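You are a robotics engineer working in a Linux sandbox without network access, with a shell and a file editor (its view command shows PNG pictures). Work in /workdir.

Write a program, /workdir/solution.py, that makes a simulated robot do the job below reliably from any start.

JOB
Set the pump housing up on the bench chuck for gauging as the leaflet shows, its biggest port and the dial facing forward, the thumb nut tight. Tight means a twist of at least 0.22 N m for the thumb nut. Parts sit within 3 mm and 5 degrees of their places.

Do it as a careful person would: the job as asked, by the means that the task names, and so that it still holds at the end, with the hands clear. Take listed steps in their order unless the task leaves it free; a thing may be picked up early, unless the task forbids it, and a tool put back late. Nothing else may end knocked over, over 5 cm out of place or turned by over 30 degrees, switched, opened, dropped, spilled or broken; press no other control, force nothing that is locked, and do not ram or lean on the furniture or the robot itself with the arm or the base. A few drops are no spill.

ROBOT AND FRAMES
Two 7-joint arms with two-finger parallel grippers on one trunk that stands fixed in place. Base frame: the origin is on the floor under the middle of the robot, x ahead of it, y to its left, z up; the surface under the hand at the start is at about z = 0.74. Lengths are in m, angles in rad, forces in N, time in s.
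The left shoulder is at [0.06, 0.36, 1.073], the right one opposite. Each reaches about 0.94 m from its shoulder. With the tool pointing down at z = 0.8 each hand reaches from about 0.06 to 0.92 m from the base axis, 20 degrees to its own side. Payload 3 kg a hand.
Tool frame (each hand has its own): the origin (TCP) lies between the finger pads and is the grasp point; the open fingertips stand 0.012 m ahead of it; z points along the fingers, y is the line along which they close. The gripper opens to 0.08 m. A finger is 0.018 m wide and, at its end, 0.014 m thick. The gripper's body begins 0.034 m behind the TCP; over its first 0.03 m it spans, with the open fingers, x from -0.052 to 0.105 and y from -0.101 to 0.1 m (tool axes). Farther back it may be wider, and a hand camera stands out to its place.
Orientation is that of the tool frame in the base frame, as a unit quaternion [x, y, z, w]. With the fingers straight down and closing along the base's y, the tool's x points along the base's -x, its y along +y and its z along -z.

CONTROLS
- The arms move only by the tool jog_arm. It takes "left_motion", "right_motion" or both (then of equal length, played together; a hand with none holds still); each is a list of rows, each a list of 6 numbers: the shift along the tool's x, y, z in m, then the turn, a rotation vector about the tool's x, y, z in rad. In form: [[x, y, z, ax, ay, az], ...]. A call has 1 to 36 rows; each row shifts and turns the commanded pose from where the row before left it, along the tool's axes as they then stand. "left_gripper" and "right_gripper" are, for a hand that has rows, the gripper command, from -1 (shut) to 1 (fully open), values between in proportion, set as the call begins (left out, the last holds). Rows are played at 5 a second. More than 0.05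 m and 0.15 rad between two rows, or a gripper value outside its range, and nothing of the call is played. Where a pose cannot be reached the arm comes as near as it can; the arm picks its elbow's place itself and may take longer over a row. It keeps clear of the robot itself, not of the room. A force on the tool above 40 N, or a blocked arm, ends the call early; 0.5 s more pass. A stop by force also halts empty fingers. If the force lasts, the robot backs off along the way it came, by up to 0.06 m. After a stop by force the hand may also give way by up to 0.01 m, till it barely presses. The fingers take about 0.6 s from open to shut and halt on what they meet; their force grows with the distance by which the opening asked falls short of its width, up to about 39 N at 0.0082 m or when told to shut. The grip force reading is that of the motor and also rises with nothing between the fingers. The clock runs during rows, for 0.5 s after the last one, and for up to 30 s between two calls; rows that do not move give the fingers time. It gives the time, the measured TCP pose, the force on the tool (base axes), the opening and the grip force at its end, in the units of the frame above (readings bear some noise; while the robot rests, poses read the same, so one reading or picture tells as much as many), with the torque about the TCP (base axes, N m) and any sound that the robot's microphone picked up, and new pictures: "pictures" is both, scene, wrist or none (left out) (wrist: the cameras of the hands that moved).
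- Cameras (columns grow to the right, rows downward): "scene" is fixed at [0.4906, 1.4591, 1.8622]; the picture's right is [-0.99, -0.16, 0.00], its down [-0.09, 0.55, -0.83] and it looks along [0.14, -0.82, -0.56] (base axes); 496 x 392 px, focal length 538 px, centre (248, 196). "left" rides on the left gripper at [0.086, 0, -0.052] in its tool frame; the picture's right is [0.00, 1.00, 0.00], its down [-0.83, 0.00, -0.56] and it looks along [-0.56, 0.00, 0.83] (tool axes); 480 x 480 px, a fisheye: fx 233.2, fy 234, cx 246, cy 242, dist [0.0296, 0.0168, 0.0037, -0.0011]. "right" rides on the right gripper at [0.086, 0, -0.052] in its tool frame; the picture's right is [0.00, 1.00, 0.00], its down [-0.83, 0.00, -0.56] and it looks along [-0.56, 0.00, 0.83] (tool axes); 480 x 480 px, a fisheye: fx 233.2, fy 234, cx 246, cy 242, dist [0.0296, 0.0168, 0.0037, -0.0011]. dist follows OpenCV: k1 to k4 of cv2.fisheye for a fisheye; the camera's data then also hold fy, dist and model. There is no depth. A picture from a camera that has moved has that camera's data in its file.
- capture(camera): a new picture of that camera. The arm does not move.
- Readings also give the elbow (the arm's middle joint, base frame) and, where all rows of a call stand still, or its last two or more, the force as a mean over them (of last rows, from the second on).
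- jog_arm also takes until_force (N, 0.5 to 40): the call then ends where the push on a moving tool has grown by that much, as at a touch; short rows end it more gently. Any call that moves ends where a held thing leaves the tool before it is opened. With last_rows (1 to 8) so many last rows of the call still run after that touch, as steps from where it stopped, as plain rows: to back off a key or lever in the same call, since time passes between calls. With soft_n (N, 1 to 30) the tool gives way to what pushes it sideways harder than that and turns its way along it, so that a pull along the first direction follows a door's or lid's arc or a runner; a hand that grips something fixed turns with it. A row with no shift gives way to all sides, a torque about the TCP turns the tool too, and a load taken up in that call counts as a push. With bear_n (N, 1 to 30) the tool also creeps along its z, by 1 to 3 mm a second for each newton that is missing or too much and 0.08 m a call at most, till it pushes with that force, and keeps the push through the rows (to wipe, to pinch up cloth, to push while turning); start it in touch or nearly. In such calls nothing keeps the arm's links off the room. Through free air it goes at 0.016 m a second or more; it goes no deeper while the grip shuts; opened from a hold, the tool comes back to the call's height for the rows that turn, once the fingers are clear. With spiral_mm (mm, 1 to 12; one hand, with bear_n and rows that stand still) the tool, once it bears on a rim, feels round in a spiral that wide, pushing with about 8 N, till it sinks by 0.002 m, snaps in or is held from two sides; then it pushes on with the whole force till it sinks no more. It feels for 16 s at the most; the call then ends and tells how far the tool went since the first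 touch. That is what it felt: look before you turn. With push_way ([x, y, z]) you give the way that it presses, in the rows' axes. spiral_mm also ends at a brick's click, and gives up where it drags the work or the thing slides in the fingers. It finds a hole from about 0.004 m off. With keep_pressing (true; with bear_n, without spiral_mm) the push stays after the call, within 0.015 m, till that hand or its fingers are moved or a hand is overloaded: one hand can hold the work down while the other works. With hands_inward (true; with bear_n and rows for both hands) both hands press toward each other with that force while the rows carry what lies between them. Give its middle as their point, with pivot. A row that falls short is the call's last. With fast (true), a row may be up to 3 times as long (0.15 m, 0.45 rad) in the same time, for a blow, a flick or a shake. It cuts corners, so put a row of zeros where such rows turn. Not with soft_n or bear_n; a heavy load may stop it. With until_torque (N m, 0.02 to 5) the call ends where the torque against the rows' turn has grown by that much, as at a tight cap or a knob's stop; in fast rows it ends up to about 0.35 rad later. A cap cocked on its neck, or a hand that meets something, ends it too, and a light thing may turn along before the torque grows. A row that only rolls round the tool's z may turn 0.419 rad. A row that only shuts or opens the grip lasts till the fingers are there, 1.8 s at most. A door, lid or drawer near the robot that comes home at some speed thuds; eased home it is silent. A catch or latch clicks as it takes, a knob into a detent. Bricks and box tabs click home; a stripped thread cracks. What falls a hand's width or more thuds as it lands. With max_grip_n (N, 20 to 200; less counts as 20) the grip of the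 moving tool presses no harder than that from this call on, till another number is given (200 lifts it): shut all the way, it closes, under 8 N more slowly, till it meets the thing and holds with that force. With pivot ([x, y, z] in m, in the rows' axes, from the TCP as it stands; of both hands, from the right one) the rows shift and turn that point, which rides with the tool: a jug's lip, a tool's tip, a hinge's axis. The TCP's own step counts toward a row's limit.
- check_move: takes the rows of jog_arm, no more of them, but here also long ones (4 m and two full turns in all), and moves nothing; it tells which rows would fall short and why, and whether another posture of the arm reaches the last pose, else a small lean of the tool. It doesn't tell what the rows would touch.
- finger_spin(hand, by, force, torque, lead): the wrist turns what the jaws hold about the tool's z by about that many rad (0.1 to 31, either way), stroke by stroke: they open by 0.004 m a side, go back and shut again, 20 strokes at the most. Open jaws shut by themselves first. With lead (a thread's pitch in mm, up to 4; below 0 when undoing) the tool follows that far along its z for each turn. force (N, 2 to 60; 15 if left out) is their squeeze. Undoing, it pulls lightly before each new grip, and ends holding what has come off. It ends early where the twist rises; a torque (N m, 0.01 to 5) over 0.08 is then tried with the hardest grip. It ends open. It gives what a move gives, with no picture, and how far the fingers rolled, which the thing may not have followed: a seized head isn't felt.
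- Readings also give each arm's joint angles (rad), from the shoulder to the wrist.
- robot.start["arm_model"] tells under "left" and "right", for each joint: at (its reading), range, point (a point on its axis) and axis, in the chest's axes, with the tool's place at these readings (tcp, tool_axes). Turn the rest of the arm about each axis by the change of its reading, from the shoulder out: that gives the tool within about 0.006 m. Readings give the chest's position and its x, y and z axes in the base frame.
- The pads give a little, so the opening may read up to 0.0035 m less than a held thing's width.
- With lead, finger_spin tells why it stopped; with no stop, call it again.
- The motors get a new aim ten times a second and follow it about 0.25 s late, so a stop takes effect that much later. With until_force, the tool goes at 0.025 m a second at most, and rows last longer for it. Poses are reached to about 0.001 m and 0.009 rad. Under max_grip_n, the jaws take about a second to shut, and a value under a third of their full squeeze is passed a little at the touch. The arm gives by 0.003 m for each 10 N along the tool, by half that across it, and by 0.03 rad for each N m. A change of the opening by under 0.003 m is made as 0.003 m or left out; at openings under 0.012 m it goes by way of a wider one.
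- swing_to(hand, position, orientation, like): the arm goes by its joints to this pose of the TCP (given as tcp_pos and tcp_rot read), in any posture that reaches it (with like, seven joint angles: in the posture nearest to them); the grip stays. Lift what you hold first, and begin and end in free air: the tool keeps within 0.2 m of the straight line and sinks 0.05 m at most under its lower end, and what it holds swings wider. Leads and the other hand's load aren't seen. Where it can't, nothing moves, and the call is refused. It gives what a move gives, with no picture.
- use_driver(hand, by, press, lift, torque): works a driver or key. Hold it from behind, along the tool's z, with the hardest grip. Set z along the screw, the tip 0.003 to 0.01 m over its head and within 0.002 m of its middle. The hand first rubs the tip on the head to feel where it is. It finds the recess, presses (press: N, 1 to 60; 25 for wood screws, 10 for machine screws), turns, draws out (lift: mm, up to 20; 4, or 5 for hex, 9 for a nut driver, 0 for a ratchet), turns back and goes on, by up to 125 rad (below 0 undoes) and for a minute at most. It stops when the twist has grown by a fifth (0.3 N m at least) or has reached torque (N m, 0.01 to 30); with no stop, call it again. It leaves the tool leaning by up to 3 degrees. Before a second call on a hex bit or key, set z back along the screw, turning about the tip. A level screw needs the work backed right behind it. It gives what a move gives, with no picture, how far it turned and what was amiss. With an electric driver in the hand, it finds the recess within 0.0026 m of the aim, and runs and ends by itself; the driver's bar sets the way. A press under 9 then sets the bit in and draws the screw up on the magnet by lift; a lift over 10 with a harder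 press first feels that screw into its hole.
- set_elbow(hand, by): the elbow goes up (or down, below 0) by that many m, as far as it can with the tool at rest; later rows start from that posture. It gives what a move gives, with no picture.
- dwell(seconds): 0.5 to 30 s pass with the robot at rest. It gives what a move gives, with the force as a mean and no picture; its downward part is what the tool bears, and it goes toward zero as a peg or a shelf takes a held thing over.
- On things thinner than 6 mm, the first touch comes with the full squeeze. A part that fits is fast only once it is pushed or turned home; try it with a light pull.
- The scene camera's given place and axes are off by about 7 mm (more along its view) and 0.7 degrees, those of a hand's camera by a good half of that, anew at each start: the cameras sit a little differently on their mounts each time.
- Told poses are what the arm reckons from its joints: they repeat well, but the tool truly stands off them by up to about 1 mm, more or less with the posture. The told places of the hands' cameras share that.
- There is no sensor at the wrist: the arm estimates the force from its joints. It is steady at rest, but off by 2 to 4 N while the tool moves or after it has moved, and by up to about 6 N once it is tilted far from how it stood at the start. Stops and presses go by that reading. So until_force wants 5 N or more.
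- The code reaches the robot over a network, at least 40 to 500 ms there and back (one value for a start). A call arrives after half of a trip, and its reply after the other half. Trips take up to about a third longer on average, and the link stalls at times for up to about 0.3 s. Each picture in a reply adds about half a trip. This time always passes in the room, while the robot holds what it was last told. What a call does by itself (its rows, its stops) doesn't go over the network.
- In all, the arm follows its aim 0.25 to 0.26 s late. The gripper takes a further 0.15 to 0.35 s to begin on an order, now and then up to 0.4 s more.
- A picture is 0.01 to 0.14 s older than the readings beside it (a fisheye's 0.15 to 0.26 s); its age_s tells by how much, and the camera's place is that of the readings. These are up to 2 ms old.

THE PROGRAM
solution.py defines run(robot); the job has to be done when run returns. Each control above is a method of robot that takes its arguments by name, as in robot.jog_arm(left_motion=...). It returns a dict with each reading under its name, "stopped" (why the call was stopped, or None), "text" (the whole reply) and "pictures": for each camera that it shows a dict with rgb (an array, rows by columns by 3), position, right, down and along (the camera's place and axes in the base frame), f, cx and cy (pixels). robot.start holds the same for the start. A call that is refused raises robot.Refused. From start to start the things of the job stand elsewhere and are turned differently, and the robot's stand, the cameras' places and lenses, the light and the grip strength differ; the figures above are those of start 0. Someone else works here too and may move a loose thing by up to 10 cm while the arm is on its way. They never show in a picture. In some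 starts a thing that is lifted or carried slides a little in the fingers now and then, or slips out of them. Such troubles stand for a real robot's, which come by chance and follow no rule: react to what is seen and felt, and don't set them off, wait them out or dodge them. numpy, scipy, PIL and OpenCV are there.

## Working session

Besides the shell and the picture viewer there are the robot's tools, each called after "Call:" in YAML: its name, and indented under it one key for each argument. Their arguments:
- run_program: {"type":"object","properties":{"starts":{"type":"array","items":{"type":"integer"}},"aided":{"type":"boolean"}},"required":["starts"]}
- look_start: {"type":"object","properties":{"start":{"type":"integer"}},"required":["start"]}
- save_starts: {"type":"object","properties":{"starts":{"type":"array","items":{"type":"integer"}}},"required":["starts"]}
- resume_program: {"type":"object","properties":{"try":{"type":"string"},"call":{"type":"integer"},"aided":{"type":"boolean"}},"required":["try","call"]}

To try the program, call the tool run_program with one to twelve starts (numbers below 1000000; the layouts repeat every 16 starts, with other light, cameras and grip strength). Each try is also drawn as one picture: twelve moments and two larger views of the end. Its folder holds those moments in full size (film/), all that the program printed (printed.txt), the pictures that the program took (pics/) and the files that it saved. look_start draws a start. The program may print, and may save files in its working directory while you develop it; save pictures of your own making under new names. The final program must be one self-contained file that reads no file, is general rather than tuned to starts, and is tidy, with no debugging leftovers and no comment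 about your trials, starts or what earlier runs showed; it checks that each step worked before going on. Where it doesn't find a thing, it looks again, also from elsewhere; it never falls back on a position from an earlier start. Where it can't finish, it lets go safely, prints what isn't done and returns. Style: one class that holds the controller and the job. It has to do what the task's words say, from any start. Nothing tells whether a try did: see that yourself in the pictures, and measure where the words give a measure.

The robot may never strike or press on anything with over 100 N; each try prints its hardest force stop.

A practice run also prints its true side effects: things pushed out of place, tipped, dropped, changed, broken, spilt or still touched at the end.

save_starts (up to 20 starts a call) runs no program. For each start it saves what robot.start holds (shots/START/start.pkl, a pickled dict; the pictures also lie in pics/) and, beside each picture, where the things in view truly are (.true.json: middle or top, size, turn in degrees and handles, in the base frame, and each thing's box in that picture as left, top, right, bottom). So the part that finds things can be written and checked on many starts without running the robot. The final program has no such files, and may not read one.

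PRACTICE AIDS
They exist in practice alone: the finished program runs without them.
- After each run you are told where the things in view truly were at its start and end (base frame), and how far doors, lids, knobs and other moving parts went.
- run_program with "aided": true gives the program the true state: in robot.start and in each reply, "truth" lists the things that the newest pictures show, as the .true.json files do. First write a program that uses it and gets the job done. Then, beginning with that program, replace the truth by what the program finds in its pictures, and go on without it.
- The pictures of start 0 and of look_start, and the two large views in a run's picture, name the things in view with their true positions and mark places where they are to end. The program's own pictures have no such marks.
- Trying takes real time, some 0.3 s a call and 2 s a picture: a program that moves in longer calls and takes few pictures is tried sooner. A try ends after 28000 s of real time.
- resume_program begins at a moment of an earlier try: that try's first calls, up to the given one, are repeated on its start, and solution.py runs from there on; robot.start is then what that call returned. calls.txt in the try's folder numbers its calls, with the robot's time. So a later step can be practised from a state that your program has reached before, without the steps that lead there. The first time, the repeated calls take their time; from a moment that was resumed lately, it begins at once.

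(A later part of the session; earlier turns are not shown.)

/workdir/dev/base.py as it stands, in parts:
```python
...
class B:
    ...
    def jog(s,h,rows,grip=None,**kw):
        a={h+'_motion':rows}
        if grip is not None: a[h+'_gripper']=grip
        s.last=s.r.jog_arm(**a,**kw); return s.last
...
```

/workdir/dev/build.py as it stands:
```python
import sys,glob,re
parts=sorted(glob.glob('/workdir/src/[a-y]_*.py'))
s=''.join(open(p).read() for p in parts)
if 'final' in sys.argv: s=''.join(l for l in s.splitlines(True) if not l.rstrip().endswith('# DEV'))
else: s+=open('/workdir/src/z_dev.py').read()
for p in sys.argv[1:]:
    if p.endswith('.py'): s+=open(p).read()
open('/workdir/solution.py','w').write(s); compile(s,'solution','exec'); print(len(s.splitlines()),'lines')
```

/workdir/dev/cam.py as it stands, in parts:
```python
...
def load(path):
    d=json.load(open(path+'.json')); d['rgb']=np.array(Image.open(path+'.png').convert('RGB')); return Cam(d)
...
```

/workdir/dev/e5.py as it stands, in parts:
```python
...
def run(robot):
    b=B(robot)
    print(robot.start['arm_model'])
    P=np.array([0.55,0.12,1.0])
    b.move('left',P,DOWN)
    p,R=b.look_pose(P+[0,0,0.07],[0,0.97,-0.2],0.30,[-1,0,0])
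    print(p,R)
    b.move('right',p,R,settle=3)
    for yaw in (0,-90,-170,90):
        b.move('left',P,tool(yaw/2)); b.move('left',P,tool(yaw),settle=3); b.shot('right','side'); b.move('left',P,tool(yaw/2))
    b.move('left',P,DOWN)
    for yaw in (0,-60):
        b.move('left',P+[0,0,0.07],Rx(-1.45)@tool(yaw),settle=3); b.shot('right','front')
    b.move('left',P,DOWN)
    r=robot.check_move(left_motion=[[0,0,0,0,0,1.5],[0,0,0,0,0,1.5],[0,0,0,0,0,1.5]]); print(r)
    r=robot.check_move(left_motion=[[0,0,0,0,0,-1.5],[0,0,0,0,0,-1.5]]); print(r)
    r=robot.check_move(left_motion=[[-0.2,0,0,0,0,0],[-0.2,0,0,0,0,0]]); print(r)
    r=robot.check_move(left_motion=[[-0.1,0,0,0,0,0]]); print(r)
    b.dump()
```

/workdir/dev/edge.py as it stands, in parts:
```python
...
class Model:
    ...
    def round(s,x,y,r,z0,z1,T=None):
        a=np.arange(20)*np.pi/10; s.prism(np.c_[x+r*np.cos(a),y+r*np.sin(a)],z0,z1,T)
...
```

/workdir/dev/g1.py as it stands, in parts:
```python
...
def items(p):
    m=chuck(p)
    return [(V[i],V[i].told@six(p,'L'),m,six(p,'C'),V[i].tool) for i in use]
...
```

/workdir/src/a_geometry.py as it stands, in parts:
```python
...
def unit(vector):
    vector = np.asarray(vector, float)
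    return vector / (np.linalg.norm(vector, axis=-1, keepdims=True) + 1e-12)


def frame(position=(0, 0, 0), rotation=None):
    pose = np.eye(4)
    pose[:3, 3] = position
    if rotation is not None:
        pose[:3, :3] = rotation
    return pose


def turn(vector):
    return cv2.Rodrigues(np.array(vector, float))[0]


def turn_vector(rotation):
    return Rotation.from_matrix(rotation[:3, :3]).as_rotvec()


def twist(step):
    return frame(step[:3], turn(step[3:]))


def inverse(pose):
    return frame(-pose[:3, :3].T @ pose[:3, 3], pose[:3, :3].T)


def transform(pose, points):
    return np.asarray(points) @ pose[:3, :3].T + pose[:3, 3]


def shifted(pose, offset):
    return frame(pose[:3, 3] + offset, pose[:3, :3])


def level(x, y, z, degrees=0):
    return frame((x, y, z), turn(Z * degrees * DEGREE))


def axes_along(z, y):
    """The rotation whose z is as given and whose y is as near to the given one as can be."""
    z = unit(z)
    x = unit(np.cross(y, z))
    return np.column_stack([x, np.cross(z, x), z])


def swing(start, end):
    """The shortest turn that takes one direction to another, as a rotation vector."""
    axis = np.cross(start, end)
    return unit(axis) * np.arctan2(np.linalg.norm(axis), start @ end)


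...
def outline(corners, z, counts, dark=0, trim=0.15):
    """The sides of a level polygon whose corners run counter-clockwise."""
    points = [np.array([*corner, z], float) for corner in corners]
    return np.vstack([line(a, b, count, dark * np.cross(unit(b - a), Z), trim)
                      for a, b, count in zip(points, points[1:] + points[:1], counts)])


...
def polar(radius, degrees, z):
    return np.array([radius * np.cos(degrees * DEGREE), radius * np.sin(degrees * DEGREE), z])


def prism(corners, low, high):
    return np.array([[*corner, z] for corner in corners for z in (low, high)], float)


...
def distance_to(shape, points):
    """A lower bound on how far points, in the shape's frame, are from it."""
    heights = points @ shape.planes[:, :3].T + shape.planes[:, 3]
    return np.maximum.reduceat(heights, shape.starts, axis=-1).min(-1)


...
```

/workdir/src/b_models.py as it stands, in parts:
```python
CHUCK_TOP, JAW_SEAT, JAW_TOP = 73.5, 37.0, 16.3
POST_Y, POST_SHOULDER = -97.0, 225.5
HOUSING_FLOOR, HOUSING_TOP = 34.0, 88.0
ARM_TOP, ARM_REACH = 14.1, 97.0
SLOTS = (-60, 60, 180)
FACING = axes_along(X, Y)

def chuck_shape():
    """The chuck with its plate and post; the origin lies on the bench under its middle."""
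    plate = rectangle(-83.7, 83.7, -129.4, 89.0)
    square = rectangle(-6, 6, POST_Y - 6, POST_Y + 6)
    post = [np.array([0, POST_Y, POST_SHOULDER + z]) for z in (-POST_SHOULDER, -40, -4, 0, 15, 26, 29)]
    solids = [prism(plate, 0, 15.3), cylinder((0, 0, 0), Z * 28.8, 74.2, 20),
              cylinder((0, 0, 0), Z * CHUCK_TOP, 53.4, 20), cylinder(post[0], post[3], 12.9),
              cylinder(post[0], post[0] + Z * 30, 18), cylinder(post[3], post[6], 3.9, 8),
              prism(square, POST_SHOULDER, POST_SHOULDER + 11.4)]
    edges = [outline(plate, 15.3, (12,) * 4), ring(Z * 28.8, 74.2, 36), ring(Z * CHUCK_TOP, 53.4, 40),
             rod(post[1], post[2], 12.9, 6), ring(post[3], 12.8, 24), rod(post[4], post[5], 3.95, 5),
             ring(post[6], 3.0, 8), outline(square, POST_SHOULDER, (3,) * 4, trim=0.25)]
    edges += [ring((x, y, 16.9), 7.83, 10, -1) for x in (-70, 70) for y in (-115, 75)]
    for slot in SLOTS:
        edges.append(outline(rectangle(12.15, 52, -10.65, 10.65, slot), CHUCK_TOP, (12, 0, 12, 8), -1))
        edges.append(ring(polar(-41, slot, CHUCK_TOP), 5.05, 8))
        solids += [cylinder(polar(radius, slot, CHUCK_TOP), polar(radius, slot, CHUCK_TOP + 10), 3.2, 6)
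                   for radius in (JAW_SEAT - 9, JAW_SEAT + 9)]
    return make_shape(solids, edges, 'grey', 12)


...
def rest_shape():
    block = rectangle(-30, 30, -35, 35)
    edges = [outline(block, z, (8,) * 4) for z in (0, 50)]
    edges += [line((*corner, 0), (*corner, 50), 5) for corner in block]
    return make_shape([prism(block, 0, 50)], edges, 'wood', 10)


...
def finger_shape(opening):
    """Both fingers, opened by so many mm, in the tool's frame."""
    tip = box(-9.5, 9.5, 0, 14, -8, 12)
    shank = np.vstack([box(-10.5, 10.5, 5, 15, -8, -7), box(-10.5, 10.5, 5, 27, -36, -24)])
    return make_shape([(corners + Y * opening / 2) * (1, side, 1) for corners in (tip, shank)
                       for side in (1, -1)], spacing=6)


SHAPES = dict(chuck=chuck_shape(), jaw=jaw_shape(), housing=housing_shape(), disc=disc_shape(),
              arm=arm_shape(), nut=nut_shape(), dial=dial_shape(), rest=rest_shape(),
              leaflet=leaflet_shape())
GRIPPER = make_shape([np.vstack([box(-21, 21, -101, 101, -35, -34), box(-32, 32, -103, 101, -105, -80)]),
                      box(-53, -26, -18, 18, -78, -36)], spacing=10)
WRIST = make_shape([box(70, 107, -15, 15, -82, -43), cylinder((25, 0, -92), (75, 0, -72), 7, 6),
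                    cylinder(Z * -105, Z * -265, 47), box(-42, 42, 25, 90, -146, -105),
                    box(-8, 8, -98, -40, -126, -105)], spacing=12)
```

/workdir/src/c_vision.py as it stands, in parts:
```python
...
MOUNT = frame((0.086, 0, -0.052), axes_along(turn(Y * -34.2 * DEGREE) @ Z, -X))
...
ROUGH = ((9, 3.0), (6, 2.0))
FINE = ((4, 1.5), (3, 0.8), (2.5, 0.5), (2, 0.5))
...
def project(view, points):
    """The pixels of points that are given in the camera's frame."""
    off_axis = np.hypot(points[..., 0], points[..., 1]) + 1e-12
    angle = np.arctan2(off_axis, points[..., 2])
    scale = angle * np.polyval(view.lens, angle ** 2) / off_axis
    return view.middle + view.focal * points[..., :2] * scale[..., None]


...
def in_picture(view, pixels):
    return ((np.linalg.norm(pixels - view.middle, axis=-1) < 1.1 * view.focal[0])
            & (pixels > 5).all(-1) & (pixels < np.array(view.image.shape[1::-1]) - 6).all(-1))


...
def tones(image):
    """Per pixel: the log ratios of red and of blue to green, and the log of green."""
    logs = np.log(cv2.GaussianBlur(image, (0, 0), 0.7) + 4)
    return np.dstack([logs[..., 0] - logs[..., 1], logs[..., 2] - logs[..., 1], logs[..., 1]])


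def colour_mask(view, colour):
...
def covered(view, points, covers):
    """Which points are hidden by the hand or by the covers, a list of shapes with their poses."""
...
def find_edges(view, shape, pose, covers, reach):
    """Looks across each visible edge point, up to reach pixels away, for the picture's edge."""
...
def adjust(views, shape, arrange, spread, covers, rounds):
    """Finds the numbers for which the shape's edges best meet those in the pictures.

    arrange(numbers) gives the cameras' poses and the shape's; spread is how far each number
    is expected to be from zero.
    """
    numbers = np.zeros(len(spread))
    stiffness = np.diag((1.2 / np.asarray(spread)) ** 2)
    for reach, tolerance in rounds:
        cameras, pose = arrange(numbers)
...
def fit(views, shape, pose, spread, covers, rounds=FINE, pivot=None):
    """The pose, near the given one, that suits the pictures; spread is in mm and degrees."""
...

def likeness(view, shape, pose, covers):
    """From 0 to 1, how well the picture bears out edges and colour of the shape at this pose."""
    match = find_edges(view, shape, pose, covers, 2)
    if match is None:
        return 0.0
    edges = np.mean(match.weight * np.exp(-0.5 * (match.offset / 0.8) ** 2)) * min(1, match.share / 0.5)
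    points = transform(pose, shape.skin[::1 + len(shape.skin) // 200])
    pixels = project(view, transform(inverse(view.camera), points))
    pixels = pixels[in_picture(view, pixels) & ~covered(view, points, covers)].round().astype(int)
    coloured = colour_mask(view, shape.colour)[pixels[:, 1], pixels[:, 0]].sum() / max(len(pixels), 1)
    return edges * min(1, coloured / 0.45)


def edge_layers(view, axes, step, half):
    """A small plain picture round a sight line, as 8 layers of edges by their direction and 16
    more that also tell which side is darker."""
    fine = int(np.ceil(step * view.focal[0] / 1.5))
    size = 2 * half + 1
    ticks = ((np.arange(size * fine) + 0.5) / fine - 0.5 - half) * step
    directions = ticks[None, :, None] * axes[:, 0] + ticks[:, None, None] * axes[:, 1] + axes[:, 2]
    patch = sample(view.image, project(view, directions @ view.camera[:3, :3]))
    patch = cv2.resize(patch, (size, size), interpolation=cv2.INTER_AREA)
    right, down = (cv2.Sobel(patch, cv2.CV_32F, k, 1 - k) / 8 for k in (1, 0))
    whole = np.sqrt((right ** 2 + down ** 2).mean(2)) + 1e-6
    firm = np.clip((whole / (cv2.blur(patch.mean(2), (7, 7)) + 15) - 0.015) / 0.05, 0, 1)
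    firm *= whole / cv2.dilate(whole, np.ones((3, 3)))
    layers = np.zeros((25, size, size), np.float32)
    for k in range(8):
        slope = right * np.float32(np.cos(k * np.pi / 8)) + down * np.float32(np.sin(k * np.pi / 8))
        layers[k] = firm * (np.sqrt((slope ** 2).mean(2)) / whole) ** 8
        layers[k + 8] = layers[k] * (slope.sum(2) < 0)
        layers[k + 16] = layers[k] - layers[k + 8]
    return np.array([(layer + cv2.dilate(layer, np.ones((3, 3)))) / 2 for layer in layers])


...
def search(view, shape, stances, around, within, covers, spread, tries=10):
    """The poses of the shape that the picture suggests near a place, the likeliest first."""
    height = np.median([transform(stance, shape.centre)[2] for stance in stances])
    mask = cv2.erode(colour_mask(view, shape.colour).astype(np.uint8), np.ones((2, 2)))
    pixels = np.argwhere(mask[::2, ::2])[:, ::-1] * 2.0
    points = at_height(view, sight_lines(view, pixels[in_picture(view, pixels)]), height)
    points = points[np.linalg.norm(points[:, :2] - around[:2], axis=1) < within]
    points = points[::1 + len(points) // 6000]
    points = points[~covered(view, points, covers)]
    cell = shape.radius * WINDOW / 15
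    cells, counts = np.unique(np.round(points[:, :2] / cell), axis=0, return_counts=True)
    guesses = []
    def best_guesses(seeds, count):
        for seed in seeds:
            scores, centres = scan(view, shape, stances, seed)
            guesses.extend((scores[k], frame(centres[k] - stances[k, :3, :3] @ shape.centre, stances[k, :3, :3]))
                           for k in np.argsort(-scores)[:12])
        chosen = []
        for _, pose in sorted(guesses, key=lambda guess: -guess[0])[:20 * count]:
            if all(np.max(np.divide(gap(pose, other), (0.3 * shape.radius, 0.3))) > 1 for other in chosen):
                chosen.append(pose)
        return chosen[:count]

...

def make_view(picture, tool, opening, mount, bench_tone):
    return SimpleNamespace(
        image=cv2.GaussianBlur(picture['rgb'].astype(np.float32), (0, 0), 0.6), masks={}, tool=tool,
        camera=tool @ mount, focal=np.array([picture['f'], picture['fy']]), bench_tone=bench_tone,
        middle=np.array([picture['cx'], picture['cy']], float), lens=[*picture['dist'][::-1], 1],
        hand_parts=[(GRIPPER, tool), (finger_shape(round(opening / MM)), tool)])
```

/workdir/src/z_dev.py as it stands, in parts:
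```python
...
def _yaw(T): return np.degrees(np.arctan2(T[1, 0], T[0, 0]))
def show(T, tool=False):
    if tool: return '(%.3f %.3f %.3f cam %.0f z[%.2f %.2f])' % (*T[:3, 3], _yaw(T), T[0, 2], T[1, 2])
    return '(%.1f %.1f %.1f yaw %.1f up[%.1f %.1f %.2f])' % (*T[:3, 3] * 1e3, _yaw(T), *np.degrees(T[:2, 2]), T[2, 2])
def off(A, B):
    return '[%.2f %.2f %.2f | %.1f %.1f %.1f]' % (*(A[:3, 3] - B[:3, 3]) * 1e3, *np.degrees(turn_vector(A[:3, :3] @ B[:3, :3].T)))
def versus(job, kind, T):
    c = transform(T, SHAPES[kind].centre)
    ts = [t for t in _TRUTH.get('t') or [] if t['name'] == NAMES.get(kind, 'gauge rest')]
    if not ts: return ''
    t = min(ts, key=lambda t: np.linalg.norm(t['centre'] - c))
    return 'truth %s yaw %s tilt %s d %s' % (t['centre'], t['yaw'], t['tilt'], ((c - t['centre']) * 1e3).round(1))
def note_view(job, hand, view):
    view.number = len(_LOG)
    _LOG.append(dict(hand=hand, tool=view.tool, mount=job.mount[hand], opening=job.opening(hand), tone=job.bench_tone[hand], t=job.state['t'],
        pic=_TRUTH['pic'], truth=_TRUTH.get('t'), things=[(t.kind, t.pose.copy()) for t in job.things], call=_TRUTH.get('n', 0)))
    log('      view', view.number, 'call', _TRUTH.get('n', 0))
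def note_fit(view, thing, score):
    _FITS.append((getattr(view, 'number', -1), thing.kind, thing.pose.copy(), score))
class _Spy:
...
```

View /workdir/runs/010_start8/film.png

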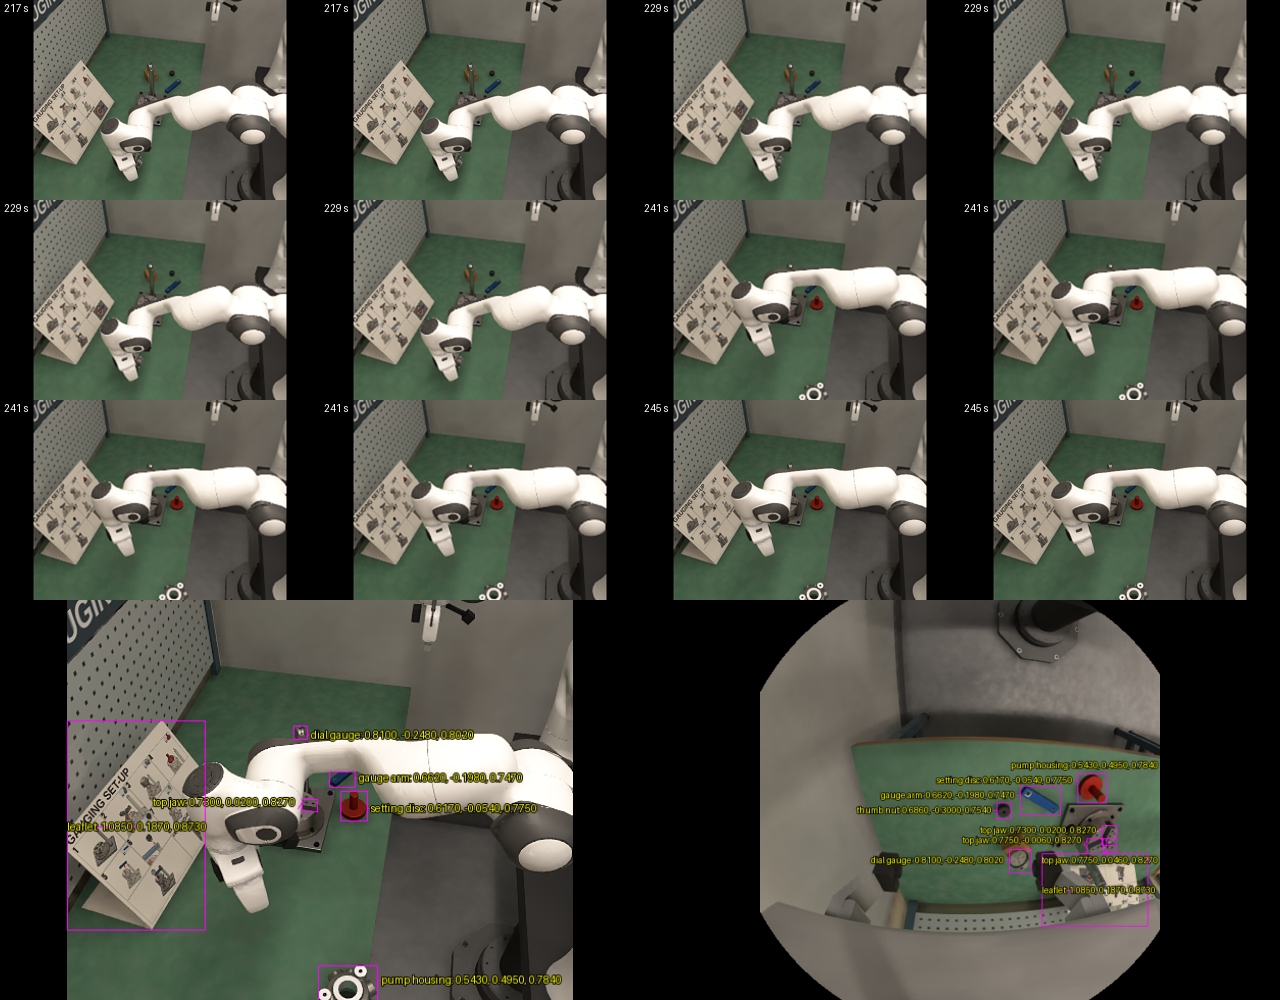

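```bash
cd /workdir; cat runs/008_start8/printed.txt; sed -n 178,190p runs/008_start8/calls.txt; cat runs/010_start8/calls.txt | tail -14;  grep -A3 -E '^(181|182|183) ' runs/008_start8/replies.txt | cut -c1-200; awk '/^182 /,/^183 /' runs/008_start8/replies.txt | grep right_tcp
```

```text
real s 654 cpu 32 views 75
178 353.6 s capture
179 354.6 s jog_arm
180 354.8 s capture
181 355.9 s jog_arm
182 357.3 s jog_arm
183 421.9 s finger_spin
184 485.9 s finger_spin
185 532.6 s finger_spin
186 534.5 s jog_arm
187 536.0 s jog_arm
188 536.2 s capture
189 538.3 s jog_arm
190 544.0 s jog_arm
106 216.9 s capture
107 227.7 s dwell
108 228.6 s jog_arm
109 229.8 s jog_arm
110 230.9 s jog_arm
111 232.1 s jog_arm
112 233.6 s jog_arm
113 234.8 s jog_arm
114 236.0 s jog_arm
115 237.2 s jog_arm
116 239.6 s jog_arm
117 241.1 s jog_arm
118 243.1 s jog_arm
119 245.0 s jog_arm
181 jog_arm {'right_motion': 1}
t: 355.9
left_tcp_pos: [0.4788, 0.3987, 1.0999]
left_tcp_rot: [-0.003, 1.0, 0.001, 0.0]
--
182 jog_arm {'right_motion': 2, 'until_force': 8}
t: 357.3
left_tcp_pos: [0.479, 0.3988, 1.0998]
left_tcp_rot: [-0.003, 1.0, 0.001, 0.0]
--
183 finger_spin {'hand': 'right', 'by': 31, 'force': 20, 'torque': 0.35, 'lead': 1.25}
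t: 421.9
left_tcp_pos: [0.4788, 0.3988, 1.0999]
left_tcp_rot: [-0.003, 1.0, 0.001, 0.0]
right_tcp_pos: [0.7618, -0.0769, 1.0108]
right_tcp_rot: [0.13, 0.991, 0.007, 0.006]
```

```bash
cd /workdir; cat > solution.py <<'E'
import numpy as np
from scipy.spatial.transform import Rotation
def run(robot):
    def rep(tag,r,pic=True):
        tr=robot.capture(camera='right').get('truth') if pic else []
        print(tag,r['t'],r['right_tcp_pos'],r['right_width'],r['right_ft_force'],'tz',r['right_torque'][2],r.get('fingers rolled'),r.get('strokes'),(r.get('stopped') or '')[:70],r.get('heard'),[(t['centre'],t['tilt'],t['yaw']) for t in tr or [] if t['name'] in('thumb nut','gauge arm')])
        return r
    S=[0]*6
    rep('start',robot.start)
    rep('bear',robot.jog_arm(right_motion=[S]*6,bear_n=8))
    rep('spiral',robot.jog_arm(right_motion=[S]*5,bear_n=9,spiral_mm=3))
    rep('spin',robot.finger_spin(hand='right',by=3,force=20,torque=0.35,lead=1.25))
    for k in range(4):
        r=rep('spin',robot.finger_spin(hand='right',by=31,force=20,torque=0.35,lead=1.25))
        if r['stopped']: break
    print(r['text'][-400:])
    for q in (0.35,0.45,0.6,0.9):
        r=rep('again %s'%q,robot.finger_spin(hand='right',by=2,force=20,torque=q,lead=1.25))
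E
```

```text
(no output)
```

Call:
resume_program:
  try: "008_start8"
  call: 182
  aided: true

```text
start 8: the program ran to its end; ended at 635 s after 21 calls; force stops 0; side effects: none; picture: runs/011_start8/film.png
truly, at the start (base frame, m): top jaw middle [0.559, 0.214, 0.754], turned -67.0 degrees; top jaw middle [0.551, 0.127, 0.754], turned -98.0 degrees; top jaw middle [0.667, 0.231, 0.754], turned -69.0 degrees; pump housing middle [0.766, 0.37, 0.784], turned -106.0 degrees; setting disc middle [0.617, -0.054, 0.775], turned -98.0 degrees; gauge arm middle [0.662, -0.198, 0.747], turned -119.0 degrees; dial gauge middle [0.81, -0.248, 0.802], turned -55.0 degrees; thumb nut middle [0.686, -0.3, 0.754], turned -104.0 degrees
truly, at the end (base frame, m): top jaw middle [0.775, -0.006, 0.827], turned -60.0 degrees; top jaw middle [0.73, 0.02, 0.827], turned 180.0 degrees; top jaw middle [0.775, 0.046, 0.827], turned 60.0 degrees; pump housing middle [0.748, 0.455, 0.784], turned -97.0 degrees; setting disc middle [0.76, 0.028, 0.876], turned 25.0 degrees; gauge arm middle [0.76, -0.029, 0.972], turned -91.0 degrees; dial gauge middle [0.81, -0.248, 0.802], turned -55.0 degrees; thumb nut middle [0.76, -0.077, 0.993], turned -132.0 degrees; gauge rest middle [0.81, -0.247, 0.765], turned -55.0 degrees; leaflet middle [1.085, 0.187, 0.873], turned -97.0 degrees
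start 357.3 [0.7618, -0.077, 1.0107] 0.0336 [-1.2, 0.2, -1.4] tz -0.02 None None stopped in row 2 (right hand): the force on the tool changed by as muc None [([0.76, -0.028, 0.97], 3, -90.0), ([0.761, -0.078, 1.008], 1, -104.0)]
bear 359.5 [0.7611, -0.0769, 1.0065] 0.0336 [-1.9, 0.2, 8.7] tz 0.16 None None  None [([0.76, -0.028, 0.97], 3, -90.0), ([0.76, -0.077, 1.0], 0, -104.0)]
spiral 363.2 [0.7612, -0.0769, 1.0065] 0.0336 [-4.4, -1.7, -0.6] tz 0.15 None None stopped in row 5 (right hand): it sank and bears again, or is held fro None [([0.76, -0.028, 0.97], 3, -90.0), ([0.76, -0.077, 1.0], 0, -104.0)]
spin 379.7 [0.7601, -0.0764, 1.0053] 0.0519 [-1.2, 0.4, -1.1] tz 0.06 3.002 2  None [([0.76, -0.028, 0.97], 3, -90.0), ([0.76, -0.077, 1.0], 0, 83.0)]
spin 444.2 [0.7599, -0.0767, 1.0013] 0.0517 [0.7, -2.4, -1.0] tz 0.13 16.057 6  None [([0.76, -0.028, 0.97], 3, -90.0), ([0.76, -0.077, 0.997], 0, -117.0)]
spin 509.3 [0.7598, -0.0763, 0.9988] 0.0517 [0.4, -0.4, 0.1] tz 0.11 15.708 6  None [([0.76, -0.029, 0.971], 1, -90.0), ([0.76, -0.077, 0.994], 0, 64.0)]
spin 544.7 [0.76, -0.0761, 0.9978] 0.0523 [-0.8, -1.4, -0.6] tz 0.07 3.211 4 the twist at the wrist rose to the torque asked for None [([0.76, -0.029, 0.972], 0, -90.0), ([0.76, -0.077, 0.993], 0, -126.0)]
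0.66, -1.25, -0.72]
right_torque: [0.1, 0.04, 0.07]
right_width: 0.0523
right_grip_force: 0.2
right_joint angles: [0.244, 0.775, 0.225, 1.117, -0.162, 1.274, -0.674]
right_elbow: [0.3261, -0.2749, 1.2429]
chest position: [-0.0002, 0.0, 1.073]
chest axes: [[1.0, 0.0, 0.0], [0.0, 1.0, 0.0], [0.0, 0.0, 1.0]]
fingers rolled: 3.211
strokes: 4
stopped: the twist at the wrist rose to the torque asked for
again 0.35 555.3 [0.7559, -0.0738, 0.9983] 0.051 [-1.2, -1.8, 0.0] tz 0.09 2.007 2  None [([0.76, -0.029, 0.972], 0, -90.0), ([0.76, -0.077, 0.993], 0, -129.0)]
again 0.45 593.8 [0.7571, -0.0766, 0.9973] 0.0506 [-0.5, -1.1, -1.6] tz 0.05 1.117 4 the twist at the wrist rose to the torque asked for None [([0.76, -0.029, 0.972], 0, -91.0), ([0.76, -0.077, 0.993], 0, -128.0)]
again 0.6 611.1 [0.7605, -0.0769, 0.9974] 0.0504 [-0.4, 0.0, -0.6] tz 0.11 2.007 3  None [([0.76, -0.029, 0.972], 0, -91.0), ([0.76, -0.077, 0.993], 0, -130.0)]
again 0.9 634.8 [0.7596, -0.0762, 0.9981] 0.0519 [0.4, -0.1, -1.1] tz 0.09 2.007 3  None [([0.76, -0.029, 0.972], 0, -91.0), ([0.76, -0.077, 0.993], 0, -132.0)]
```

```bash
cd /workdir; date; cp -r src src_v1; cat > src/d_grasps.py <<'E'
# ---------------------------------------------------------------- ways to hold and to lay the parts

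ALL_ROUND = range(-180, 180, 10)
# For each way that a part can lie, the direction in its own frame that then points up.
UPS = dict(jaw=[Z, X, Y, -Y, (0.3, 0, -0.95)], disc=[Z, X, (0.9, 0, -0.43)], arm=[Z, Y, X], nut=[Z, X, -Z],
           dial=[Z, -X, X, (0, 0.96, 0.29), (0, -0.96, 0.29)], rest=[Z], leaflet=[Z], chuck=[Z],
           housing=[Z, *(polar(1, angle, 0) for angle in range(0, 360, 20)), -Z])
ROUND = ('disc', 'nut')


def lying(kind, up, height, turns):
    """The poses, one for each turn, of a part that lies over the origin with this side up."""
    shape = SHAPES[kind]
    rotation = axes_along(up, Y if abs(up[1]) < 0.5 else X).T
    offset = -(rotation @ shape.centre) * (1, 1, 0) - Z * (shape.skin @ rotation[2]).min()
    if kind == 'dial' and up[2] == 1:
        offset = Z * (REST_TOP + DIAL_OVER_SEAT) * MM
    return [level(0, 0, height, degrees) @ frame(offset, rotation) for degrees in turns]


def pinches(point, closing, width, leans, backs=(0,), toward=-Z, cost=0.0, room=7):
    """Tool poses, in a part's frame, that close across a point along an axis. The fingers lean
    about that axis, stand back from the point and open by room to each side; all in mm."""
    grasps = []
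    for lean in leans:
        along = turn(closing * lean * DEGREE) @ toward
        for back in backs:
            for side in (1, -1):
                pose = frame((np.array(point) - back * along) * MM, axes_along(along, side * closing))
                grasps.append(SimpleNamespace(pose=pose, width=width, opening=min(80, round(width + 2 * room)),
                                              cost=cost + 0.03 * (back - backs[0])))
    return grasps


def fitting_grasps():
    """The grasps with which parts are put on their seats."""
    grasps = {kind: [] for kind in ('jaw', 'housing', 'disc', 'arm', 'nut', 'dial')}
    for x, cost in ((5, 0), (-6, 0.4), (15, 0.4)):
        for room, extra in ((7, 0), (3.5, 0.3)):
            grasps['jaw'] += pinches((x, 0, 11), Y, 20.6, ALL_ROUND, (3.5, 6.5), cost=cost + extra, room=room)
    for angle, cost in ((45, 0), (55, 0.05), (-35, 0), (-45, 0.05), (-10, 0.1), (125, 0.2)):
        grasps['housing'] += pinches(polar(42, angle, 78), polar(1, angle, 0), 11.5, range(-20, 21, 10),
                                     cost=cost, room=5.5)
    for angle in range(0, 180, 15):
        across = polar(1, angle, 0)
        grasps['disc'] += pinches(Z * 60, across, 23.1, range(-40, 41, 10))
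        grasps['nut'] += pinches(Z * 21, across, 33, (0,))
    for x, cost in ((35, 0), (50, 0.2), (22, 0.2), (70, 0.5), (90, 0.8)):
        grasps['arm'] += pinches((x, 0, 11), Y, 25.8, range(-30, 31, 10), (3.5, 6.5), cost=cost)
    for tilt in (0, -15, 15, -30, 30):
        roll = turn(X * tilt * DEGREE)
        grasps['dial'] += pinches((0, 0, 0), roll @ Y, 56, range(-70, 71, 10), (-1, 5), roll @ -Z, abs(tilt) / 60)
    grasps['dial'] += pinches((0, 0, 0), X, 23, range(-70, 71, 10), (3,), cost=0.8)
    return grasps


def turning_grasps():
    """Further grasps, with which parts are only turned over or moved to a free place."""
    grasps = {kind: [] for kind in GRASPS}
    for x in (-6, 6):
        grasps['jaw'] += pinches((x, 0, 8), Z, JAW_TOP, ALL_ROUND, (3, 6), toward=X, room=5)
    grasps['jaw'] += pinches((6.9, 0, 9), X, 49.8, ALL_ROUND, (4, 7), cost=0.3, room=6)
    for angle in (45, 55, -35, -45, -10, 125, 90, -95):
        grasps['housing'] += pinches(polar(42, angle, 79), polar(1, angle, 0), 11.5, range(-60, 61, 10), room=5.5)
    for angle in (-85, -70, -55, 30, 47, 64, 150, 167, 184):
        grasps['housing'] += pinches(polar(32.5, angle, 9), polar(1, angle, 0), 28, range(-60, 61, 10), toward=Z)
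    for angle in range(0, 180, 15):
        across = polar(1, angle, 0)
        grasps['disc'] += pinches(Z * 58, across, 23.1, range(-90, 91, 10), (0, 4))
        grasps['nut'] += pinches(Z * 20.5, across, 33, ALL_ROUND, (0, 4))
    for x in (0, 48, 96):
        grasps['arm'] += pinches((x, 0, 7), Y, 25.8, ALL_ROUND, (3, 7.5))
        grasps['arm'] += pinches((x, 0, 7), Z, ARM_TOP, ALL_ROUND, (3,), toward=X)
    return grasps


GRASPS = fitting_grasps()
TURNING_GRASPS = turning_grasps()


E
python3 - <<'E'
import re
p='/workdir/src/b_models.py'; s=open(p).read()
s=s.replace("ARM_TOP, ARM_REACH = 14.1, 97.0\n","ARM_TOP, ARM_REACH = 14.1, 97.0\nREST_TOP, DIAL_OVER_SEAT, NUT_THREAD = 50.0, 34.3, 7.5\n")
s=s.replace("for z in (0, 50)]","for z in (0, REST_TOP)]").replace("(*corner, 50), 5)","(*corner, REST_TOP), 5)").replace("prism(block, 0, 50)","prism(block, 0, REST_TOP)")
open(p,'w').write(s)
p='/workdir/src/c_vision.py'; s=open(p).read()
old=s[s.index("def likeness("):s.index("def edge_layers(")]
new='''def bare_pixels(view, shape, pose, covers):
    """The pixels of points spread over the shape that nothing hides, and their share of all."""
    points = transform(pose, shape.skin[::1 + len(shape.skin) // 200])
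    pixels = project(view, transform(inverse(view.camera), points))
    bare = in_picture(view, pixels) & ~covered(view, points, covers)
    return pixels[bare].round().astype(int), bare.mean()


def apparent_size(view, shape, pose):
    return shape.radius * view.focal[0] / np.linalg.norm(transform(pose, shape.centre) - view.camera[:3, 3])


def exposure(view, shape, pose, covers):
    """From 0 to 1, how well a picture would show the shape at this pose."""
    return bare_pixels(view, shape, pose, covers)[1] * np.tanh(apparent_size(view, shape, pose) / 16)


def likeness(view, shape, pose, covers):
    """From 0 to 1, how well the picture bears out edges and colour of the shape at this pose."""
    match = find_edges(view, shape, pose, covers, 2)
    if match is None:
        return 0.0
    edges = np.mean(match.weight * np.exp(-0.5 * (match.offset / 0.8) ** 2)) * min(1, match.share / 0.5)
    columns, rows = bare_pixels(view, shape, pose, covers)[0].T
    return edges * min(1, colour_mask(view, shape.colour)[rows, columns].sum() / max(len(rows), 1) / 0.45)


def distinct(shape, entries, count):
    """The best of some scored poses, without those that are much like a better one."""
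    chosen = []
    for score, pose in sorted(entries, key=lambda entry: -entry[0])[:20 * count]:
        if all(np.max(np.divide(gap(pose, other), (0.3 * shape.radius, 0.3))) > 1 for _, other in chosen):
            chosen.append((score, pose))
    return chosen[:count]


'''
s=s.replace(old,new)
old=s[s.index("        chosen = []\n        for _, pose in sorted(guesses"):s.index("def make_view(")]
new='''        return [pose for _, pose in distinct(shape, guesses, count)]

    leads = best_guesses([np.array([x, y, height]) for x, y in cells[counts > 1] * cell], tries // 2)
    found = []
    for pose in best_guesses([transform(lead, shape.centre) for lead in leads], tries):
        reach = int(np.clip(apparent_size(view, shape, pose) / 8, 4, 16))
        pose = fit([view], shape, pose, spread, covers, ((reach, reach / 3),) * 2 + FINE)
        found.append((likeness(view, shape, pose, covers), pose))
    return distinct(shape, found, tries)


'''
s=s.replace(old,new)
s=s.replace('''    """The poses of the shape that the picture suggests near a place, the likeliest first."""
''','''    """The poses of the shape that the picture suggests near a place, the likeliest first."""
    stances = np.array(stances)
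''')
open(p,'w').write(s)
E
cat > src/e_job.py <<'E'
# ---------------------------------------------------------------- the robot and its job

HANDS = ('left', 'right')
NAMES = dict(chuck='chuck', leaflet='leaflet', rest='gauge rest', jaw='top jaw', housing='pump housing',
             disc='setting disc', arm='gauge arm', nut='thumb nut', dial='dial gauge')
ORDER = ('jaw', 'jaw', 'jaw', 'housing', 'disc', 'arm', 'nut', 'dial')
CARRIER = dict(jaw='chuck', housing='chuck', disc='housing', arm='chuck', nut='chuck', dial='arm')
# How far, in mm, each part travels from first meeting its seat till it is home.
ENTRY = dict(jaw=10, housing=12, disc=54, arm=29, nut=15, dial=45)
# Expected errors, in mm and degrees: of a thing that stands flat, lies anyhow or is well known,
# and, in the tool's axes, of one that is held as it was gripped or has slid.
FLAT = (10, 10, 1, 0.3, 0.3, 10)
FREE = (6, 6, 6, 8, 8, 8)
KNOWN = (1.5, 1.5, 1.5, 0.5, 0.5, 0.5)
GRIPPED = (0.3, 0.5, 3, 1, 4, 1)
SLID = (4, 1, 4, 3, 8, 3)
# Likenesses under which a thing is not there and over which it is.
ABSENT, PRESENT = 0.3, 0.45
NUT_TORQUES = (0.35, 0.35, 0.35, 0.35, 0.3, 0.27)
BENCH_HEIGHT = 0.74
OVER_PARTS = 0.145
STILL = [0.0] * 6


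def require(condition, trouble):
    if not condition:
        raise RuntimeError(trouble)


class GaugingSetUp:
    """Drives the two arms, one at a time, through the steps of the leaflet."""

    def __init__(self, robot):
        self.robot = robot
        self.state = robot.start
        self.shoulder, self.roll_range = {}, {}
        for hand in HANDS:
            model = robot.start['arm_model'][hand]
            self.shoulder[hand] = np.add(robot.start['chest position'], model['point'][0])
            sense = np.sign(np.dot(model['axis'][6], model['tool_axes'][2]))
            self.roll_range[hand] = np.sort(sense * np.array(model['range'][6]))
        self.mount = dict.fromkeys(HANDS, MOUNT)
        self.bench_tone = {}
        self.datum = {}
        self.bench = BENCH_HEIGHT
        self.things = [SimpleNamespace(kind=kind, name=NAMES[kind], shape=SHAPES[kind], pose=None, found=False,
                                       fallen=False, seated=False)
                       for kind in ('chuck', 'leaflet', 'housing', 'disc', 'arm', 'dial', 'rest',
                                    'jaw', 'jaw', 'jaw', 'nut')]
        self.spots = []
        self.views = []
        self.shunned = []
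        self.hand = 'left'
        self.load = None
        self.hold = None
        self.nut_tight = False

    # ------------------------------------------------------------ the scene as known

    def every(self, kind):
        return [thing for thing in self.things if thing.kind == kind]

    def the(self, kind):
        return self.every(kind)[0]

    def covers(self, but=None):
        return [(thing.shape, thing.pose) for thing in self.things if thing.found and thing is not but]

    def room(self, points, obstacles):
        """How far the points are from the bench and from the obstacles."""
        least = points[:, 2].min() - self.bench
        for shape, pose in obstacles:
            local = transform(inverse(pose), points)
            near = local[np.linalg.norm(local - shape.centre, axis=1) < shape.radius + 0.04]
            if len(near):
                least = min(least, distance_to(shape, near).min())
        return least

    def seats(self, kind):
        """The poses at which a part of this kind may end."""
        chuck = self.the('chuck').pose
        turns = range(0, 360, 15)
        if kind == 'jaw':
            seats = [chuck @ level(*polar(JAW_SEAT, slot, CHUCK_TOP) * MM, slot + 180) for slot in SLOTS]
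            return [seat for seat in seats
                    if not any(jaw.seated and gap(jaw.pose, seat)[0] < 0.01 for jaw in self.every('jaw'))]
        if kind == 'housing':
            return [chuck @ level(0, 0, (CHUCK_TOP + JAW_TOP) * MM)]
        if kind == 'disc':
            return [self.the('housing').pose @ level(0, 0, HOUSING_FLOOR * MM, degrees) for degrees in turns]
        if kind == 'arm':
            return [chuck @ level(0, POST_Y * MM, POST_SHOULDER * MM, 90)]
        if kind == 'nut':
            return [chuck @ level(0, POST_Y * MM, (POST_SHOULDER + ARM_TOP) * MM, degrees) for degrees in turns]
        hole = transform(self.the('arm').pose, np.array([ARM_REACH, 0, ARM_TOP + DIAL_OVER_SEAT]) * MM)
        return [frame(hole, chuck[:3, :3])]

    def misfit(self, thing, seats):
        """The nearest seat, the part's offset from it in mm, and its angle to it in degrees."""
        seat = min(seats, key=lambda seat: np.dot(gap(seat, thing.pose), (1, 0.01)))
        tilt = np.linalg.norm(swing(seat[:3, 2], thing.pose[:3, 2]))
        angle = tilt if thing.kind in ROUND else gap(seat, thing.pose)[1]
        return seat, (thing.pose - seat)[:3, 3] / MM, angle / DEGREE

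    def next_kind(self):
        return next((kind for kind in ORDER if not all(thing.seated for thing in self.every(kind))), None)

    def judge(self, thing):
        """Notes whether a part whose turn has come sits on its seat."""
        if thing.kind == self.next_kind():
            seat, offset, angle = self.misfit(thing, self.seats(thing.kind))
            free_to_turn = thing.kind in ('housing', 'dial')
            thing.seated = (np.linalg.norm(offset) < 3.5 and angle < (2.5 if free_to_turn else 6)
                            and (thing.kind != 'nut' or self.nut_tight))
            log('  judge', thing.kind, thing.seated, off(thing.pose, seat), versus(self, thing.kind, thing.pose))  # DEV
            if thing.seated and not free_to_turn:
                thing.pose = seat

    def on_thread(self, thing):
        if thing.kind != 'nut':
            return False
        _, offset, angle = self.misfit(thing, self.seats('nut'))
        return np.linalg.norm(offset[:2]) < 3 and abs(offset[2]) < NUT_THREAD + 2 and angle < 6

    def stands_flat(self, thing):
        standing = lying(thing.kind, Z, self.bench, [0])[0]
        return thing.pose[2, 2] > np.cos(3 * DEGREE) and abs(thing.pose[2, 3] - standing[2, 3]) < 0.003

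    def lose(self, thing, fallen):
        log('  LOST', thing.kind, 'fallen', fallen)  # DEV
        thing.found = False
        thing.fallen = thing.fallen or fallen
        self.views = [] if fallen else self.views[-1:]

    # ------------------------------------------------------------ what the arms can reach

    def posture(self, hand, tool):
        """How the arm stands, elbow up, for a tool pose, and how much reach and roll it has left."""
        upper, lower, along = 0.3266, 0.3928, tool[:3, 2]
        flange = tool[:3, 3] - 0.207 * along
        forearm = unit(flange - self.shoulder[hand])
        for _ in range(3):
            outward = unit(forearm - along * (forearm @ along))
            wrist = flange - 0.088 * outward
            span = np.linalg.norm(wrist - self.shoulder[hand])
            toward = (wrist - self.shoulder[hand]) / span
            bend = 0.21 + np.arccos(min(1, (span ** 2 + lower ** 2 - upper ** 2) / (2 * span * lower)))
            forearm = toward * np.cos(bend) + unit(toward * toward[2] - Z) * np.sin(bend)
        low, high = self.roll_range[hand]
        middle = (low + high) / 2
        roll = (np.arctan2(outward @ tool[:3, 1], -outward @ tool[:3, 0]) - middle + np.pi) % (2 * np.pi) - np.pi
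        return SimpleNamespace(wrist=wrist, forearm=forearm, toward=toward, roll=roll + middle,
                               spare_reach=upper + lower - span, spare_roll=(high - low) / 2 - abs(roll),
                               bend=np.arccos(np.clip(forearm @ along, -1, 1)))

    def strain(self, hand, tool):
        """What a pose costs for being near the arm's limits, or like one that went wrong."""
        posture = self.posture(hand, tool)
        if posture.spare_reach < 0.008 or posture.spare_roll < 0.04 or posture.bend < 0.15:
            return np.inf
        failures = sum(hand == other and np.max(np.divide(gap(tool, pose), (0.08, 0.3))) < 1
                       for other, pose in self.shunned)
        return (max(0, 0.03 - posture.spare_reach) * 30 + max(0, 0.3 - posture.spare_roll) * 2
                + max(0, 0.5 - posture.bend) * 2 + 0.5 * failures)

    def hand_room(self, hand, tool, obstacles):
        posture = self.posture(hand, tool)
        forearm = posture.wrist - np.outer(np.arange(5) * 0.04, posture.forearm)
        arm_room = min((distance_to(shape, transform(inverse(pose), forearm)).min() for shape, pose in obstacles),
                       default=1)
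        return min(self.room(transform(tool, np.vstack([GRIPPER.skin, WRIST.skin])), obstacles), arm_room - 0.075)

    def finger_room(self, tool, opening, obstacles):
        return self.room(transform(tool, finger_shape(round(opening)).skin), obstacles)

    def leeway(self, tool):
        """How far the hand, with what it holds, is from everything else at a pose."""
        obstacles = self.covers(self.load)
        least = min(self.hand_room(self.hand, tool, obstacles), self.finger_room(tool, self.opening(), obstacles))
        if self.load:
            least = min(least, self.room(transform(tool @ self.hold.grip, self.load.shape.skin), obstacles))
        return least

    def drawn_in(self, tool):
        """The pose, moved toward the shoulder if the arm would fall short of it."""
        posture = self.posture(self.hand, tool)
        return shifted(tool, -1.1 * max(0, 0.008 - posture.spare_reach) * unit(posture.toward * (1, 1, 0)))

    def stride(self, start, end, step):
        """Poses from start to end that roll the way round which the wrist allows."""
        tilt = swing(start[:3, 2], end[:3, 2])
        roll = turn_vector((turn(tilt) @ start[:3, :3]).T @ end[:3, :3])[2]
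        if abs(roll) > 0.35:
            allowed = self.posture(self.hand, end).roll - self.posture(self.hand, start).roll
            roll += 2 * np.pi * round((allowed - roll) / (2 * np.pi))
        shift = end[:3, 3] - start[:3, 3]
        angle = np.hypot(np.linalg.norm(tilt), roll)
        count = int(max(np.linalg.norm(shift) / step, angle / min(0.13, 5 * step))) + 1
        return [frame(start[:3, 3] + share * shift, turn(share * tilt) @ start[:3, :3] @ turn(share * roll * Z))
                for share in np.arange(1, count + 1) / count]

    def route(self, goal):
        """The lowest clear way to a pose, or None. An empty hand crosses above all loose parts."""
        start = self.tool()
        ends = [(self.leeway(end), end) for end in (start, goal)]
        low, top = sorted((start[2, 3], goal[2, 3]))
        floor = 0 if self.load or np.linalg.norm((goal - start)[:2, 3]) < 0.03 else self.bench + OVER_PARTS

        def margin(pose):
            return min(0.015, *(room - 0.001 + 0.2 * np.linalg.norm((pose - end)[:2, 3]) + 0.02 * gap(pose, end)[1]
                                for room, end in ends))

        heights = list(max(top, floor) + np.arange(0, 0.36, 0.02))
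        for height in [None] * int(low > floor - 0.005) + heights:
            corners = [start, goal]
            if height is not None:
                corners[1:1] = [self.drawn_in(shifted(pose, Z * (height - pose[2, 3]))) for pose in corners]
            poses = []
            for before, after in zip(corners, corners[1:]):
                step = 0.015 if after is goal and height is not None else 0.025
                leg = [self.drawn_in(pose) for pose in self.stride(before, after, step)]
                poses += leg + leg[-1:]
            if all(self.leeway(pose) >= margin(pose) for pose in poses):
                return poses
        return None

    # ------------------------------------------------------------ moving

    def tool(self, hand=None):
        hand = hand or self.hand
        return frame(self.state[hand + '_tcp_pos'], Rotation.from_quat(self.state[hand + '_tcp_rot']).as_matrix())

    def opening(self, hand=None):
        return self.state[(hand or self.hand) + '_width'] / MM

    def note(self, reply):
        """Takes in a reply, and with it where a held part is or that it is gone."""
        self.state = reply
        if reply['stopped'] and 'as much as was asked' not in reply['stopped']: log('   stopped:', reply['stopped'][:100])  # DEV
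        thing = self.load
        if thing:
            thing.pose = self.tool() @ self.hold.grip
            if self.opening() < 0.5 * self.hold.width or reply[self.hand + '_grip_force'] < 3:
                self.load = None
                self.lose(thing, fallen=True)
                self.state = self.robot.dwell(seconds=2)
                raise RuntimeError(f'the {thing.name} slipped out of the fingers')

    def jog(self, rows, opening=None, **options):
        """Plays rows; tells whether nothing stopped the arm."""
        if opening is not None:
            options[self.hand + '_gripper'] = float(np.clip(opening / 40 - 1, -1, 1))
        for first in range(0, len(rows), 36):
            self.note(self.robot.jog_arm(**{self.hand + '_motion': rows[first:first + 36]}, **options))
            if self.state['stopped']:
                break
        return not self.state['stopped']

    def follow(self, poses, **options):
        steps = [inverse(before) @ after for before, after in zip([self.tool()] + poses, poses)]
        return self.jog([[*map(float, step[:3, 3]), *map(float, turn_vector(step))] for step in steps], **options)

    def glide(self, goal, **options):
        """Moves slowly and straight to a pose."""
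        return self.follow(self.stride(self.tool(), goal, 0.012), **options)

    def set_opening(self, opening):
        if abs(opening - self.opening()) > 2:
            self.jog([STILL] * 4, opening)

    def travel(self, goal):
        """Goes to a pose by a clear way; tells whether the hand got there."""
        poses = self.route(goal)
        if poses is not None and self.follow(poses):
            distance, angle = gap(self.tool(), goal)
            if distance < 0.006 and angle < 0.04:
                return True
        log('   travel failed', poses is not None, show(goal, True), show(self.tool(), True), self.state[self.hand + '_joint angles'])  # DEV
        self.shunned.append((self.hand, goal))
        return False

    def park(self):
        """Takes the hand out of the other's way, and the arm back to an easy posture."""
        side = np.sign(self.shoulder[self.hand][1])
        home = frame((0.48, side * 0.4, self.bench + 0.36), axes_along(-Z, Y))
        if gap(self.tool(), home)[0] > 0.01 and not self.travel(home):
            self.glide(shifted(self.tool(), Z * max(0, home[2, 3] - self.tool()[2, 3])), until_force=15)
            self.note(self.robot.swing_to(hand=self.hand, position=home[:3, 3].tolist(), orientation=[0, 1, 0, 0],
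                                          like=list(self.robot.start[self.hand + '_joint angles'])))

    def use(self, hand):
        if hand != self.hand:
            self.park()
            self.hand = hand
        self.the('chuck').pose = self.datum.get(hand, self.the('chuck').pose)

    def hand_for(self, place):
        """The hand on whose side of the chuck a place lies; near the middle, the one at work."""
        across = place[1] - self.the('chuck').pose[1, 3]
        return self.hand if abs(across) < 0.1 else HANDS[int(across < 0)]

    # ------------------------------------------------------------ looking

    def view_of(self, hand, picture):
        return make_view(picture, self.tool(hand), self.opening(hand), self.mount[hand], self.bench_tone.get(hand))

    def look(self):
        view = self.view_of(self.hand, self.robot.capture(camera=self.hand)['pictures'][self.hand])
        self.views = self.views[-15:] + [view]
        note_view(self, self.hand, view)  # DEV
        return view

    def look_at(self, target, distance, heading, lean):
        """A picture of a place, or None. The camera stands in the direction heading from the fingers,
        counted from the robot round the hand's own side; the tool leans to look more steeply."""
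        side = np.sign(self.shoulder[self.hand][1])
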